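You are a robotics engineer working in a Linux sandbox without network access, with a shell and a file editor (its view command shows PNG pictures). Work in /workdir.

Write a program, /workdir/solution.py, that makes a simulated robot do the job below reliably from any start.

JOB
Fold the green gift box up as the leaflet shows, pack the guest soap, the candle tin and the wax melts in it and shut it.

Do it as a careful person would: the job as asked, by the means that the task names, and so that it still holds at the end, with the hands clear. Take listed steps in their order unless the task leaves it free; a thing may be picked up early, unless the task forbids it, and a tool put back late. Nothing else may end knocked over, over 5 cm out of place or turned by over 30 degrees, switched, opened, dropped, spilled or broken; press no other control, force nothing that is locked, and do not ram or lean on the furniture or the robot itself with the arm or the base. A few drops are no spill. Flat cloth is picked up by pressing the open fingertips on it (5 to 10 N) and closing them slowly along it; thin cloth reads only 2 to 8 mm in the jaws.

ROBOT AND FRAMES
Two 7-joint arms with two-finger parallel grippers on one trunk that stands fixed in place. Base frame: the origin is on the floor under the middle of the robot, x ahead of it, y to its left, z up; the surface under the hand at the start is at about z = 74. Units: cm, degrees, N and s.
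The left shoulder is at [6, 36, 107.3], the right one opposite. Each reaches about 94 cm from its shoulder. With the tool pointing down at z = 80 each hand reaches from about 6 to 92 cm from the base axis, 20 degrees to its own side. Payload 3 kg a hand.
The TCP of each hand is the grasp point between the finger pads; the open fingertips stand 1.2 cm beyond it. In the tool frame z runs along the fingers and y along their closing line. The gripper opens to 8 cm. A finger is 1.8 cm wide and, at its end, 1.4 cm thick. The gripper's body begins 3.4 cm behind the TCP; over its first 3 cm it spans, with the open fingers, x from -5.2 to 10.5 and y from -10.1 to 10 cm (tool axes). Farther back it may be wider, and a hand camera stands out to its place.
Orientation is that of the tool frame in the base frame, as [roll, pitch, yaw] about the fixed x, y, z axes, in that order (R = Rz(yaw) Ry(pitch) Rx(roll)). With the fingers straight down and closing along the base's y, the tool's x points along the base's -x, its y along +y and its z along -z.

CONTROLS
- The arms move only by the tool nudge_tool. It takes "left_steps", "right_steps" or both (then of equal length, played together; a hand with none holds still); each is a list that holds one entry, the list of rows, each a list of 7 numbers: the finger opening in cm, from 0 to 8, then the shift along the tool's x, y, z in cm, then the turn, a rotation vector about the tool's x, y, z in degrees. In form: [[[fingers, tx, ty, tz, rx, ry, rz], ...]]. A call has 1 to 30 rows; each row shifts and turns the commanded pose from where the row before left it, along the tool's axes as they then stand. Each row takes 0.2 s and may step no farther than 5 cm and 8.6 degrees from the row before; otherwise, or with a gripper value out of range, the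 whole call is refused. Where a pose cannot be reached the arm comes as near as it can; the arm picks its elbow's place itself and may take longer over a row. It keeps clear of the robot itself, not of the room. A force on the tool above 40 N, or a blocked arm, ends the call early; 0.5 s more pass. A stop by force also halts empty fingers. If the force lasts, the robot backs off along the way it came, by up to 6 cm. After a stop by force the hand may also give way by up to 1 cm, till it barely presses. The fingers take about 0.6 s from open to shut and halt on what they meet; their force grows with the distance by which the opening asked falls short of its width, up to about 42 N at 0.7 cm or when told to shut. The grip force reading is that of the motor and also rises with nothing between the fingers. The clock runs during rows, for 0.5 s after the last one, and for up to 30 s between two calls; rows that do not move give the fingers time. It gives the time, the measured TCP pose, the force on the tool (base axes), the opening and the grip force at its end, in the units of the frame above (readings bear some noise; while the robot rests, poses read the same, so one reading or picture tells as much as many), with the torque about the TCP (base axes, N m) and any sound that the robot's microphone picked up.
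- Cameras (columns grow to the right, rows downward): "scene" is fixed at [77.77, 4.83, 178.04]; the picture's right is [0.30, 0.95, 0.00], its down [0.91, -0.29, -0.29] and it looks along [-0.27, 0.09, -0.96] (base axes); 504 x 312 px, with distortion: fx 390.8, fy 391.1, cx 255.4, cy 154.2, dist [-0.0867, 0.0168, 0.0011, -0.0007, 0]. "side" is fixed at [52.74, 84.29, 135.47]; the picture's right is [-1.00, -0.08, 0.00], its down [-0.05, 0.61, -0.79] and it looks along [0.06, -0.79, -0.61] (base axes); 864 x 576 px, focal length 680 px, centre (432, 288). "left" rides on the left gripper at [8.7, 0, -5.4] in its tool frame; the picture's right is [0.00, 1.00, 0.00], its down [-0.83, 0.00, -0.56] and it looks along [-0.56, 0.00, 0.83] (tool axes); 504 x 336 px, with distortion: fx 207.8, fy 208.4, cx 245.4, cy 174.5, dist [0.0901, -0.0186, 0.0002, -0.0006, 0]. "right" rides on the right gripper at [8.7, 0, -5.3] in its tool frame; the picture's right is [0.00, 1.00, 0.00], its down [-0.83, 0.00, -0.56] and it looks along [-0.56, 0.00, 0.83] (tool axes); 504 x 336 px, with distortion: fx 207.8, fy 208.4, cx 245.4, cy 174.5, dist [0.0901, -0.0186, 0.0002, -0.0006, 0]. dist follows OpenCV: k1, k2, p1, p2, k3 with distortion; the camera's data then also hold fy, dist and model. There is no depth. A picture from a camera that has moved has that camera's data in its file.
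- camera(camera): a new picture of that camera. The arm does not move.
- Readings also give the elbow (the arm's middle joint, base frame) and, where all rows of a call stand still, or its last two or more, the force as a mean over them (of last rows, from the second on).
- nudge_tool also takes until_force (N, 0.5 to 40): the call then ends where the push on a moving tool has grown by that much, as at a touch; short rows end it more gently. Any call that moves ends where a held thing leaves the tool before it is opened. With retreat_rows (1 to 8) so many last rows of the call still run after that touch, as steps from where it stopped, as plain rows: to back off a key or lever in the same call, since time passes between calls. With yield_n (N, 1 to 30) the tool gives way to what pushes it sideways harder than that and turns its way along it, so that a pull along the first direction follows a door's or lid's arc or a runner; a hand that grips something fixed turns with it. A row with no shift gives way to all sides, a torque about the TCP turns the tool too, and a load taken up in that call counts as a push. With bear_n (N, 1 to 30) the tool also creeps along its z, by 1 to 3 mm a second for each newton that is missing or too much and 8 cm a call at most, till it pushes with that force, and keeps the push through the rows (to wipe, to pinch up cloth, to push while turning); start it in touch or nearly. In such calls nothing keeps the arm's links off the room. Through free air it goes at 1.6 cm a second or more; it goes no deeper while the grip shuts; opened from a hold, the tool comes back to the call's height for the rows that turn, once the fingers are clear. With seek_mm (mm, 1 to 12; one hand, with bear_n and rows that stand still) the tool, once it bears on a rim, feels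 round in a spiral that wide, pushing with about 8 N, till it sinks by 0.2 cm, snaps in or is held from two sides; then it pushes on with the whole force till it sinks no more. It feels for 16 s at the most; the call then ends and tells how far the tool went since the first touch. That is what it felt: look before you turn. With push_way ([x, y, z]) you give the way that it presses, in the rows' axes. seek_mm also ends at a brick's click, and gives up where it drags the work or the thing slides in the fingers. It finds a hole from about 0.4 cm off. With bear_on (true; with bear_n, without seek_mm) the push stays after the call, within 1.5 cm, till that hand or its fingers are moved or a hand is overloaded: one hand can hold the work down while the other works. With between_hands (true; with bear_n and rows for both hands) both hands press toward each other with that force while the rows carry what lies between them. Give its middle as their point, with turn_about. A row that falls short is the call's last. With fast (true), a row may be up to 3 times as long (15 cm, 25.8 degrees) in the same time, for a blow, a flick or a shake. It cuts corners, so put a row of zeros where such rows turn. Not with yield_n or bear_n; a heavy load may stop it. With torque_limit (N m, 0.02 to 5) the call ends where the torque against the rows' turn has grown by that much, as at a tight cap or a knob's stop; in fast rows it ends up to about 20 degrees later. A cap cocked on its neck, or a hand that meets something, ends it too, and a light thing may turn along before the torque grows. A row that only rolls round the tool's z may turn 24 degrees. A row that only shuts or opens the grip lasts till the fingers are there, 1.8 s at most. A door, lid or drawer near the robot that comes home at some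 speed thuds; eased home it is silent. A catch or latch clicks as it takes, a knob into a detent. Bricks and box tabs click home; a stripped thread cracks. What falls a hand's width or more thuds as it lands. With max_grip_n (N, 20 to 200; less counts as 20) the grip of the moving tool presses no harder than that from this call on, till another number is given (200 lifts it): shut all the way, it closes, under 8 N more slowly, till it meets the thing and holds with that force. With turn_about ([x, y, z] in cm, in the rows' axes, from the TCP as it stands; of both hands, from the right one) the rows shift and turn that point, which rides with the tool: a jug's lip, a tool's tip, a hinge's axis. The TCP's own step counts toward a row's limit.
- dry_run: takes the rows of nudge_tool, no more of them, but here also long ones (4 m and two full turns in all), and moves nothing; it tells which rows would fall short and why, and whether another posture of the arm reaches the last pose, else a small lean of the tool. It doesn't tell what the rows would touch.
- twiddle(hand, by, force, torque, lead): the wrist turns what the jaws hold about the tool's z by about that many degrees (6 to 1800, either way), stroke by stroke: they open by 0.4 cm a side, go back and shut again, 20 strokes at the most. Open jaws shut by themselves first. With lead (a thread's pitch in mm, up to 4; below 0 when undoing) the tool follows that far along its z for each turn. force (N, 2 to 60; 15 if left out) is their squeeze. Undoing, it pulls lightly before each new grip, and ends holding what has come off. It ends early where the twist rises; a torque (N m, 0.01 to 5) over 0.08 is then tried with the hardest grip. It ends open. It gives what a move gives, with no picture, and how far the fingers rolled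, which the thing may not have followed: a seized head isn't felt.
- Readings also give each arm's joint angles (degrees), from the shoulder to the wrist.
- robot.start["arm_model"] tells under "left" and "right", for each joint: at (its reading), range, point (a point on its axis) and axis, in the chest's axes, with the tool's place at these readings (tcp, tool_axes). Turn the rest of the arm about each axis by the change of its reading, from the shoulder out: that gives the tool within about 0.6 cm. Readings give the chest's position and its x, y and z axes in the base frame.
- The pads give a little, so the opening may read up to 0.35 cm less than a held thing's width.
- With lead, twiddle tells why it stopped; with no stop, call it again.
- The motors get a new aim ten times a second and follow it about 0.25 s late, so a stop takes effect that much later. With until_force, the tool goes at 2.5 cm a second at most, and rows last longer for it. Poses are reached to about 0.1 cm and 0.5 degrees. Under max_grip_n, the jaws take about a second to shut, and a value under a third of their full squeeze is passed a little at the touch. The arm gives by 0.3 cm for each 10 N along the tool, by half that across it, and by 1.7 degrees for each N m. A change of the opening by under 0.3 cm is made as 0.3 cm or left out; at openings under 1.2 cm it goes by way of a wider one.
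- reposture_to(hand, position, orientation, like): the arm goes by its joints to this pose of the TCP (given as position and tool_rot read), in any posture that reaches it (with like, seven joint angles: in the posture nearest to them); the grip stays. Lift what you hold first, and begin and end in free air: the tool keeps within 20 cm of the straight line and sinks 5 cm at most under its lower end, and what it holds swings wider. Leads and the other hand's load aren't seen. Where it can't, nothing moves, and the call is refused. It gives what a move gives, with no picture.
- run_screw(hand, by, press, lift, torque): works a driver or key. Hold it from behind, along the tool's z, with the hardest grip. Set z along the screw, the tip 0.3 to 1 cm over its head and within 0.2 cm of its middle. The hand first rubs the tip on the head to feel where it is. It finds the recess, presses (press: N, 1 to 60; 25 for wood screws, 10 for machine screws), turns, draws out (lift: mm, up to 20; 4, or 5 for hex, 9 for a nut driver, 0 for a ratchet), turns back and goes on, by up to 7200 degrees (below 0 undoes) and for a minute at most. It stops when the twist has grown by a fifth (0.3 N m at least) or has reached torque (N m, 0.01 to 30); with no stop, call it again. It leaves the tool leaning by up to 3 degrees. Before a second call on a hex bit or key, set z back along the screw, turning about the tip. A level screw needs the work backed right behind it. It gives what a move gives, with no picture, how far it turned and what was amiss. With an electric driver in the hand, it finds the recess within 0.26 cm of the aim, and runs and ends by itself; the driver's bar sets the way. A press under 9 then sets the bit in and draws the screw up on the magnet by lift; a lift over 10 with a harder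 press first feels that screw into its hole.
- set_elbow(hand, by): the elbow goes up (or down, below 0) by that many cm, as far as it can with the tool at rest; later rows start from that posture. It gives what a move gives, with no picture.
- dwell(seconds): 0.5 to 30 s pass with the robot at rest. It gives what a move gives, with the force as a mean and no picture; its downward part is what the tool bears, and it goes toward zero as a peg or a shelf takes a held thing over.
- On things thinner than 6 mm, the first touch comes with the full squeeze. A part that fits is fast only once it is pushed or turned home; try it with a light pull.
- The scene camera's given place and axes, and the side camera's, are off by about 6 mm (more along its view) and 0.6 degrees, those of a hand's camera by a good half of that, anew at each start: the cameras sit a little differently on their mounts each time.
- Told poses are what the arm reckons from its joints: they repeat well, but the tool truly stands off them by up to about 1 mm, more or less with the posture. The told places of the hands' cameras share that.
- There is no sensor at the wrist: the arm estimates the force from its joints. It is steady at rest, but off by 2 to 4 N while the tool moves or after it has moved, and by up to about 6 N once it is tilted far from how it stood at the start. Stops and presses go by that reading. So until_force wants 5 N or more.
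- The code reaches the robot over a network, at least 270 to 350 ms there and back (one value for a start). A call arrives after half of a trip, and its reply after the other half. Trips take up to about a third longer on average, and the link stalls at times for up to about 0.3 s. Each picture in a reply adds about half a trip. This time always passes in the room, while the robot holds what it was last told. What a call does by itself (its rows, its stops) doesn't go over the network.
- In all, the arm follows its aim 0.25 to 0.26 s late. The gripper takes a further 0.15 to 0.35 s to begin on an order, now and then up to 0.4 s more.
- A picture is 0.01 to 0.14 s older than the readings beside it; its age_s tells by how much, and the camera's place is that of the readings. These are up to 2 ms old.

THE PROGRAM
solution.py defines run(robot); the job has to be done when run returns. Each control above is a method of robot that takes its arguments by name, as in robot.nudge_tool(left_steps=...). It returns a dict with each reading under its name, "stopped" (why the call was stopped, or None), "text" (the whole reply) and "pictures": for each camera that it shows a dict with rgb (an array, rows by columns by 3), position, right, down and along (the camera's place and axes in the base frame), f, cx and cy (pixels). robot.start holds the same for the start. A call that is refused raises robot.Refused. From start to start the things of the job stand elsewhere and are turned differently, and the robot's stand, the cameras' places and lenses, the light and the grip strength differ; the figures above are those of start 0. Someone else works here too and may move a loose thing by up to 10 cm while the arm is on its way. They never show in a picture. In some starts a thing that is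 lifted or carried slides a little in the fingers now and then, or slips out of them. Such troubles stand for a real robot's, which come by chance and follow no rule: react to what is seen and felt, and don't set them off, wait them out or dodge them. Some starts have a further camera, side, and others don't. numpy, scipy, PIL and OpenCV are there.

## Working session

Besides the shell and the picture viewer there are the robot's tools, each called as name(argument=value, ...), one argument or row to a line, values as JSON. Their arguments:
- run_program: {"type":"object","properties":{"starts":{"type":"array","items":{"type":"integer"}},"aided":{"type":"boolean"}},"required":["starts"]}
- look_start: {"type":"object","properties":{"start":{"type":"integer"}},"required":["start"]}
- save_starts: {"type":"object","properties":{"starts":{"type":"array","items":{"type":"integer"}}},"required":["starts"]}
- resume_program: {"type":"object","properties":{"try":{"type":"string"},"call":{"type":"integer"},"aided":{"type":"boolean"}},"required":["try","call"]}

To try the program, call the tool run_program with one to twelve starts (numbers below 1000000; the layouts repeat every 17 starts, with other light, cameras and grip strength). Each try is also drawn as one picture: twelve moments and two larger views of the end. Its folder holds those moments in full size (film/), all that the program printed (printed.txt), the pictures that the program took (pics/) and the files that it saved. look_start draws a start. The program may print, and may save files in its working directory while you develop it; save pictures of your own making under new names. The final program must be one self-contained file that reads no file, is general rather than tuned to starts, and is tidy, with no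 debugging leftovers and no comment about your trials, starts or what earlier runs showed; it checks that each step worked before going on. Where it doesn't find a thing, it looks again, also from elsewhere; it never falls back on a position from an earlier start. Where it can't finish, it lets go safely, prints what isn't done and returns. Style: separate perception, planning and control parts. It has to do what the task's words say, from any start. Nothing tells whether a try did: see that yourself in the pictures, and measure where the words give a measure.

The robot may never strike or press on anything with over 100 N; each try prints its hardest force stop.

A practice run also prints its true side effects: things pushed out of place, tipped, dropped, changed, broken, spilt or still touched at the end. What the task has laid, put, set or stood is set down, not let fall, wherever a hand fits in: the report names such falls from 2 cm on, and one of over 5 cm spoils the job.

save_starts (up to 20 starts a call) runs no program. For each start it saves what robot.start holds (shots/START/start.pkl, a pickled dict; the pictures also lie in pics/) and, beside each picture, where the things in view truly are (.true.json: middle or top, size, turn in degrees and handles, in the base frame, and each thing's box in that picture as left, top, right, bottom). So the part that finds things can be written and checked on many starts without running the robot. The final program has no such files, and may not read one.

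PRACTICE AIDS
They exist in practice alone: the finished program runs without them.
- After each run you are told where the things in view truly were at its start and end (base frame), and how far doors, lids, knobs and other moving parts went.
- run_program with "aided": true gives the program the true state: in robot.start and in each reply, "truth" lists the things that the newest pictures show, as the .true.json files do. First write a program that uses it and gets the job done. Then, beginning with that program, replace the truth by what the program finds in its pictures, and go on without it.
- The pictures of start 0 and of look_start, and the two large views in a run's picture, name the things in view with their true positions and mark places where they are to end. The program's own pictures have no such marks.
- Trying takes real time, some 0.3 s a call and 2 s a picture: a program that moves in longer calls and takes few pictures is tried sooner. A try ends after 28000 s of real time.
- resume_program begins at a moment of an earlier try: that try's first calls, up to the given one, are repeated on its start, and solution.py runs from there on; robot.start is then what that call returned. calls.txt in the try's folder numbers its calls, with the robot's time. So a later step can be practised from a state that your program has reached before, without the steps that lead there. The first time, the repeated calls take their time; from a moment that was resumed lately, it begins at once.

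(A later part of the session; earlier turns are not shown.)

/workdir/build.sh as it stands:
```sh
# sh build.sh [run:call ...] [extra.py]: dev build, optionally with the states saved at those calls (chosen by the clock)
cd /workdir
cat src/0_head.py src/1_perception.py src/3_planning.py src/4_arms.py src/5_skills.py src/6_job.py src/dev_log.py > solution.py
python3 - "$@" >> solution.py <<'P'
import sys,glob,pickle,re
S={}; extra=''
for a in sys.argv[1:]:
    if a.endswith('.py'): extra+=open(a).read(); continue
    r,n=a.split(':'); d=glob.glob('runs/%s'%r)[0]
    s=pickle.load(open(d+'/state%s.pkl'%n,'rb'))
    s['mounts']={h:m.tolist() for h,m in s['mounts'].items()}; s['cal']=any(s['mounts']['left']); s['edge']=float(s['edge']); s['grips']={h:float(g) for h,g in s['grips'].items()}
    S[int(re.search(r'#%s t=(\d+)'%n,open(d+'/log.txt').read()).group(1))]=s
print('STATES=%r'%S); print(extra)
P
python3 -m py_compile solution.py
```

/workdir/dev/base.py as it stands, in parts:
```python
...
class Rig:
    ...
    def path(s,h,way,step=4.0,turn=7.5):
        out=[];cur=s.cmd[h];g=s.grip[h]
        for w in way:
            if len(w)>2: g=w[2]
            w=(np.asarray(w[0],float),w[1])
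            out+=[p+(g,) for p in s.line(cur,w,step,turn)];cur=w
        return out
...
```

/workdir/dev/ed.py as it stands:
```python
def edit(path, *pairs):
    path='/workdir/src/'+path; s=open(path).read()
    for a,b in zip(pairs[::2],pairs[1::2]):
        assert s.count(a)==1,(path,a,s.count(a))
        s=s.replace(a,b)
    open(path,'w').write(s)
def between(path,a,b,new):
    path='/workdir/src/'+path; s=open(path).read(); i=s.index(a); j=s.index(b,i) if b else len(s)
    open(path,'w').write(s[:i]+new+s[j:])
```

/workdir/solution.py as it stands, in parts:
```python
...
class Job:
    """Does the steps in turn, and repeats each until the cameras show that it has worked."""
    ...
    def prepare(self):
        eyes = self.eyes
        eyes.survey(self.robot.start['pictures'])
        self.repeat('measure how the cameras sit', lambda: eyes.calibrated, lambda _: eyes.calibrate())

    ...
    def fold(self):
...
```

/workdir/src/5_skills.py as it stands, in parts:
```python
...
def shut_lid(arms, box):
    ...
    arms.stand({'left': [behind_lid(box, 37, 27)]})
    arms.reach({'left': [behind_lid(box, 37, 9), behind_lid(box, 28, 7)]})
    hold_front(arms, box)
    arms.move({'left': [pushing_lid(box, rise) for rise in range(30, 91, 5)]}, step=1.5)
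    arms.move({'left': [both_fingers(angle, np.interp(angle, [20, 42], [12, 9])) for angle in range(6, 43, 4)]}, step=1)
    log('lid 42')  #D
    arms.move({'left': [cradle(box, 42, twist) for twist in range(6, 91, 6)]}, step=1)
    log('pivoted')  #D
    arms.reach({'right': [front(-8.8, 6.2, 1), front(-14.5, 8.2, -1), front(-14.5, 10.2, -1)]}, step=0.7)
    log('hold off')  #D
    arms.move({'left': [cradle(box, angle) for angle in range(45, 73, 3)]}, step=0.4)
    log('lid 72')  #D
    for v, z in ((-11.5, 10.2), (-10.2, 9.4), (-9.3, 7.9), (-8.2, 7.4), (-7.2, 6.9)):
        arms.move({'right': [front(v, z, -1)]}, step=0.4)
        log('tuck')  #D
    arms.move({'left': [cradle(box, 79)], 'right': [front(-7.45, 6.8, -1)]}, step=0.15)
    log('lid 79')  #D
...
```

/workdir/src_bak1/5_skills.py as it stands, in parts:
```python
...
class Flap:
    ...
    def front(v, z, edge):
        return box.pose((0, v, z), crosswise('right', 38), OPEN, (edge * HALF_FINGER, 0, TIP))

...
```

```bash
cd /workdir && python3 - <<'P'
import sys; sys.path.insert(0,'dev')
from ed import *
edit('5_skills.py','[front(-8.8, 6.2, 1), front(-14.5, 8.2, -1)','[front(-9.6, 7.2, 1), front(-14.5, 8.8, -1)')
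P
cat > dev/x_tolock.py <<'P'
AFTER_LOCKING = []
def _do(self):
    self.prepare(); self.fold()
Job.do = _do
P
sh build.sh 113_start1:185 113_start7:198 097_start14:213 dev/x_tolock.py; tail -8 solution.py | cut -c1-1500
```

```text
    log('END t=%.0f real=%.0f'%(DEV['arms'].readings['clock'],time.time()-t))
MODEL={'arm_model': {'left': {'at': [26.3, 17.86, 4.78, 101.19, -1.69, 60.98, 31.65], 'range': [[-164.0, 164.0], [-99.0, 99.0], [-164.0, 164.0], [6.0, 174.0], [-164.0, 164.0], [-33.0, 179.0], [-209.0, 119.0]], 'point': [[6.0, 36.0, 0.0], [6.0, 36.0, 0.0], [14.69, 31.71, 30.08], [21.4, 27.62, 27.56], [53.52, 8.1, 16.16], [53.52, 8.1, 16.16], [61.02, 3.48, 5.47]], 'axis': [[0.0, 0.0, -1.0], [0.443, 0.8965, 0.0], [-0.2749, 0.1359, -0.9518], [0.5126, 0.8583, -0.0256], [-0.7446, 0.4591, 0.4846], [0.5249, 0.8511, 0.0002], [-0.0007, 0.0002, 1.0]], 'slides': [False, False, False, False, False, False, False], 'tcp': [61.02, 3.48, -4.53], 'tool_axes': [[-1.0, 0.0003, -0.0007], [0.0003, 1.0, -0.0002], [0.0007, -0.0002, -1.0]]}, 'right': {'at': [-18.23, -11.81, 0.48, 142.41, 0.11, 49.37, -17.89], 'range': [[-164.0, 164.0], [-99.0, 99.0], [-164.0, 164.0], [6.0, 174.0], [-164.0, 164.0], [-33.0, 179.0], [-209.0, 119.0]], 'point': [[6.0, -36.0, 0.0], [6.0, -36.0, 0.0], [-0.15, -33.98, 30.93], [7.55, -36.44, 32.62], [40.42, -47.0, 13.9], [40.42, -47.0, 13.9], [48.8, -49.7, 3.21]], 'axis': [[0.0, 0.0, 1.0], [0.3128, 0.9498, 0.0], [-0.1945, 0.064, 0.9788], [0.3051, 0.9523, -0.0017], [0.7228, -0.2327, -0.6507], [0.3062, 0.952, -0.0003], [0.0006, -0.0005, -1.0]], 'slides': [False, False, False, False, False, False, False], 'tcp': [48.81, -49.71, -6.79], 'tool_axes': [[-1.0, -0.001, -0.0006], [-0.001, 1.0, -0.0005], [0.0006, -0.0005, -1.0]]}}, 'chest axes': [[1.0, 0.0, 0.0], [0.0, 1.0,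 0.0], [0.0,
STATES={369: {'mounts': {'left': [0.03309210831073938, 0.3456835218672079, -0.07248086091244643, 0.0882327931323388, 0.03284518907461456, 0.07097555034894404], 'right': [-0.020680080802951938, 0.03263859617609947, 0.5660097478804375, -0.11692761351176954, -0.1628626551958024, 0.2870634933226766]}, 'box': (51.87911025985986, 4.985391940528033, -3.351687384825423, {'far wing': 18.0, 'near wing': 18.0, 'far side': 76.88702473478227, 'near side': 75.971743900374, 'far back ear': 90.40820903039149, 'near back ear': 93.10716639032076, 'far front ear': 87.07517080014068, 'near front ear': 87.29661285267083, 'flap': 19.0, 'inner wall': 9.0}, False), 'edge': 35.315905149294665, 'leaflet': (79.56590514929466, 10.556237254919107, 7.0), 'items': {'candle tin': (71.51277390191382, -14.562162613087585, 0.0), 'wax melts': (74.9144951655088, -27.989920305752094, 150.0), 'guest soap': (42.4895940370368, -24.09301328132975, 46.0)}, 'clicks': 0, 'grips': {'left': 8.0, 'right': 8.0}, 'cal': True}, 401: {'mounts': {'left': [0.11945191658536725, 0.10631812152406146, -0.37401686838772036, 0.1961256601610117, -0.16282231410493234, 0.44270867322430885], 'right': [-0.07098283243273397, 0.16463541649094454, -0.037562672116838274, -0.097373827940449, 0.24539907893724802, 0.09380558215912697]}, 'box': (54.926862126256374, 6.588996442776584, 2.0734517877797236, {'far wing': 18.0, 'near wing': 18.0, 'far side': 76.01352795462542, 'near side': 74.84180206034392, 'far back ear': 91.36774261281194, 'near back
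AFTER_LOCKING = []
def _do(self):
    self.prepare(); self.fold()
Job.do = _do
```

resume_program(
  try="113_start1",
  call=185,
  aided=true,
)

```text
start 1: the program ran to its end; ended at 763 s after 177 calls; force stops 3, the hardest at 52 N; side effects: none; picture: runs/117_start1/film.png
truly, at the start (base frame, cm): green gift box middle [57.3, 4.2, 74.1], turned -13.0 degrees; guest soap middle [42.4, -15.7, 75.1], turned 46.0 degrees; green gift box inside top [57.3, 4.3, 74.3], turned -13.0 degrees; candle tin middle [71.3, -14.5, 75.1], turned -150.0 degrees; wax melts middle [74.8, -27.8, 75.0], turned -30.0 degrees; green gift box back wall middle [59.9, 15.0, 74.1], turned to -0.0 degrees (shut 90.0, open 0.0); green gift box left back ear middle [49.5, 17.4, 74.1], turned to 0.0 degrees (shut 90.0, open 0.0); green gift box inner wall middle [53.4, -12.2, 74.1], turned to 0.0 degrees (shut 90.0, open 0.0); green gift box lid middle [62.3, 25.4, 74.1], turned to 0.0 degrees (shut 90.0, open 0.0); green gift box left side middle [46.9, 6.6, 74.1], turned to 0.0 degrees (shut 90.0, open 0.0); green gift box left lid wing middle [53.0, 27.9, 74.1], turned to 0.0 degrees (shut 90.0, open 0.0); green gift box wall top middle [54.1, -9.5, 74.1], turned to -0.0 degrees (shut 90.0, open 0.0); green gift box right back ear middle [70.2, 12.5, 74.1], turned to 0.0 degrees (shut 90.0, open 0.0); green gift box front wall middle [54.7, -6.7, 74.1], turned to -0.0 degrees (shut 90.0, open 0.0); green gift box right lid wing middle [71.8, 23.5, 74.1], turned to 0.0 degrees (shut 90.0, open 0.0); green gift box left front ear middle [44.3, -4.3, 74.1], turned to -0.0 degrees (shut 90.0, open 0.0)
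truly, at the end (base frame, cm): green gift box middle [55.8, 2.1, 74.1], turned 10.0 degrees; guest soap middle [42.3, -23.9, 75.1], turned 47.0 degrees; green gift box inside top [55.8, 2.3, 74.3], turned 10.0 degrees; candle tin middle [71.3, -14.5, 75.1], turned -150.0 degrees; wax melts middle [74.8, -27.8, 75.0], turned -30.0 degrees; green gift box inner wall middle [57.5, -8.0, 80.3], turned to 85.7 degrees (shut 90.0, open 0.0); green gift box wall top middle [57.8, -9.7, 78.4], turned to 1.5 degrees (shut 90.0, open 0.0); green gift box right front ear middle [62.9, -5.3, 77.2], turned to 87.3 degrees (shut 90.0, open 0.0); green gift box right lid wing middle [61.6, 25.5, 74.9], turned to 16.6 degrees (shut 90.0, open 0.0); green gift box front wall middle [57.5, -7.9, 76.1], turned to 52.1 degrees (shut 90.0, open 0.0); green gift box right back ear middle [60.2, 11.7, 77.1], turned to 81.3 degrees (shut 90.0, open 0.0); green gift box lid middle [52.2, 23.7, 74.4], turned to -0.8 degrees (shut 90.0, open 0.0); green gift box left front ear middle [51.5, -7.2, 77.2], turned to 87.3 degrees (shut 90.0, open 0.0); green gift box right side middle [64.3, 3.6, 76.6], turned to 79.1 degrees (shut 90.0, open 0.0); green gift box lid flap middle [50.5, 33.6, 75.1], turned to 18.5 degrees (shut 90.0, open 0.0); green gift box back wall middle [54.0, 13.1, 74.2], turned to 1.4 degrees (shut 90.0, open 0.0)
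truly, parts that move: green gift box back wall turns from 90 (shut) to 0 (open) degrees: -0 at the start, -1.2 to 16.8 on the way, 1.4 at the end; green gift box left back ear turns from 90 (shut) to 0 (open) degrees: 0 at the start, -10.3 to 169.9 on the way, 79.6 at the end; green gift box inner wall turns from 90 (shut) to 0 (open) degrees: 0 at the start, 0 to 142.6 on the way, 85.7 at the end; green gift box lid turns from 90 (shut) to 0 (open) degrees: 0 at the start, -1.3 to 4.8 on the way, -0.8 at the end; green gift box left side turns from 90 (shut) to 0 (open) degrees: 0 at the start, 0 to 142 on the way, 77.1 at the end; green gift box left lid wing turns from 90 (shut) to 0 (open) degrees: 0 at the start, 0 to 41.5 on the way, 16.6 at the end; green gift box wall top turns from 90 (shut) to 0 (open) degrees: -0 at the start, -5.2 to 13.9 on the way, 1.5 at the end; green gift box right back ear turns from 90 (shut) to 0 (open) degrees: 0 at the start, -16.4 to 168.2 on the way, 81.3 at the end
Setback: stopped in row 4 (right hand): the force on the tool passed its limit at 44 N (the readings are from after the stop); the commanded pose is now the measured one
Setback: stopped in row 2 (right hand): the force on the tool passed its limit at 40 N (the readings are from after the stop); the commanded pose is now the measured one
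Setback: stopped in row 6 (right hand): the force on the tool passed its limit at 52 N (the readings are from after the stop); the commanded pose is now the measured one
Stopped: could not lock the front wall. Not done: fold the box, pack the guest soap, pack the candle tin, pack the wax melts, shut the box.
```

resume_program(
  try="113_start7",
  call=198,
  aided=true,
)

```text
start 7: the program ran to its end; ended at 890 s after 210 calls; force stops 5, the hardest at 52 N; side effects: none; picture: runs/118_start7/film.png
truly, at the start (base frame, cm): green gift box middle [60.3, 12.1, 74.1], turned 7.0 degrees; guest soap middle [62.8, -20.6, 75.1], turned 101.0 degrees; green gift box inside top [60.3, 12.3, 74.3], turned 7.0 degrees; candle tin middle [75.5, -21.7, 75.1], turned 33.0 degrees; wax melts middle [78.4, -7.5, 75.0], turned -159.0 degrees; green gift box left back ear middle [48.4, 21.9, 74.1], turned to 0.0 degrees (shut 90.0, open 0.0); green gift box back wall middle [59.0, 23.2, 74.1], turned to -0.0 degrees (shut 90.0, open 0.0); green gift box left side middle [49.7, 10.9, 74.1], turned to -0.0 degrees (shut 90.0, open 0.0); green gift box left lid wing middle [48.1, 33.0, 74.1], turned to 0.0 degrees (shut 90.0, open 0.0); green gift box lid middle [57.7, 33.8, 74.1], turned to 0.0 degrees (shut 90.0, open 0.0); green gift box right back ear middle [69.6, 24.4, 74.1], turned to 0.0 degrees (shut 90.0, open 0.0); green gift box left front ear middle [51.0, -0.3, 74.1], turned to -0.0 degrees (shut 90.0, open 0.0); green gift box right side middle [70.9, 13.4, 74.1], turned to -0.0 degrees (shut 90.0, open 0.0); green gift box front wall middle [61.6, 1.0, 74.1], turned to -0.0 degrees (shut 90.0, open 0.0); green gift box inner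 wall middle [62.3, -4.6, 74.1], turned to 0.0 degrees (shut 90.0, open 0.0); green gift box right lid wing middle [67.3, 35.3, 74.1], turned to 0.0 degrees (shut 90.0, open 0.0)
truly, at the end (base frame, cm): green gift box middle [56.0, 3.1, 74.2], turned 4.0 degrees; guest soap middle [60.5, -24.8, 75.1], turned 101.0 degrees; green gift box inside top [56.0, 3.2, 74.3], turned 4.0 degrees; candle tin middle [75.5, -21.7, 75.1], turned 33.0 degrees; wax melts middle [49.5, -22.9, 75.0], turned -160.0 degrees; green gift box right front ear middle [62.3, -5.0, 77.2], turned to 87.3 degrees (shut 90.0, open 0.0); green gift box inner wall middle [56.9, -11.2, 77.5], turned to 75.6 degrees (shut 90.0, open 0.0); green gift box right lid wing middle [64.2, 25.8, 74.7], turned to 17.4 degrees (shut 90.0, open 0.0); green gift box right back ear middle [61.4, 11.9, 77.2], turned to 86.6 degrees (shut 90.0, open 0.0); green gift box wall top middle [56.9, -10.9, 74.9], turned to 5.1 degrees (shut 90.0, open 0.0); green gift box left front ear middle [50.6, -5.8, 77.3], turned to 86.5 degrees (shut 90.0, open 0.0); green gift box lid middle [54.6, 24.8, 74.1], turned to 0.0 degrees (shut 90.0, open 0.0); green gift box right side middle [64.6, 3.6, 76.6], turned to 78.5 degrees (shut 90.0, open 0.0); green gift box front wall middle [56.7, -8.1, 74.5], turned to 8.1 degrees (shut 90.0, open 0.0); green gift box lid flap middle [54.0, 34.9, 74.8], turned to 18.4 degrees (shut 90.0, open 0.0); green gift box back wall middle [55.3, 14.2, 74.2], turned to -0.0 degrees (shut 90.0, open 0.0)
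truly, parts that move: green gift box left back ear turns from 90 (shut) to 0 (open) degrees: 0 at the start, -7.5 to 167.5 on the way, 84.9 at the end; green gift box back wall turns from 90 (shut) to 0 (open) degrees: -0 at the start, -0.5 to 0.1 on the way, -0 at the end; green gift box left side turns from 90 (shut) to 0 (open) degrees: -0 at the start, -0 to 140.5 on the way, 76.1 at the end; green gift box left lid wing turns from 90 (shut) to 0 (open) degrees: 0 at the start, 0 to 40.7 on the way, 16.5 at the end; green gift box lid turns from 90 (shut) to 0 (open) degrees: 0 at the start, -0.1 to 0.3 on the way, 0 at the end; green gift box right back ear turns from 90 (shut) to 0 (open) degrees: 0 at the start, -15.3 to 167.4 on the way, 86.6 at the end; green gift box left front ear turns from 90 (shut) to 0 (open) degrees: -0 at the start, -7.4 to 170.4 on the way, 86.5 at the end; green gift box right side turns from 90 (shut) to 0 (open) degrees: -0 at the start, -0 to 144.4 on the way, 78.5 at the end
Setback: stopped in row 6 (right hand): the force on the tool passed its limit at 40 N (the readings are from after the stop); the commanded pose is now the measured one
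Setback: stopped in row 1 (right hand): the force on the tool passed its limit at 45 N (the readings are from after the stop); the commanded pose is now the measured one
Setback: stopped in row 1 (right hand): the force on the tool passed its limit at 45 N (the readings are from after the stop); the commanded pose is now the measured one
Setback: stopped in row 6 (right hand): the force on the tool passed its limit at 46 N (the readings are from after the stop); the commanded pose is now the measured one
Setback: stopped in row 1 (right hand): the force on the tool passed its limit at 52 N (the readings are from after the stop); the commanded pose is now the measured one
Stopped: could not lock the front wall. Not done: fold the box, pack the guest soap, pack the candle tin, pack the wax melts, shut the box.
```

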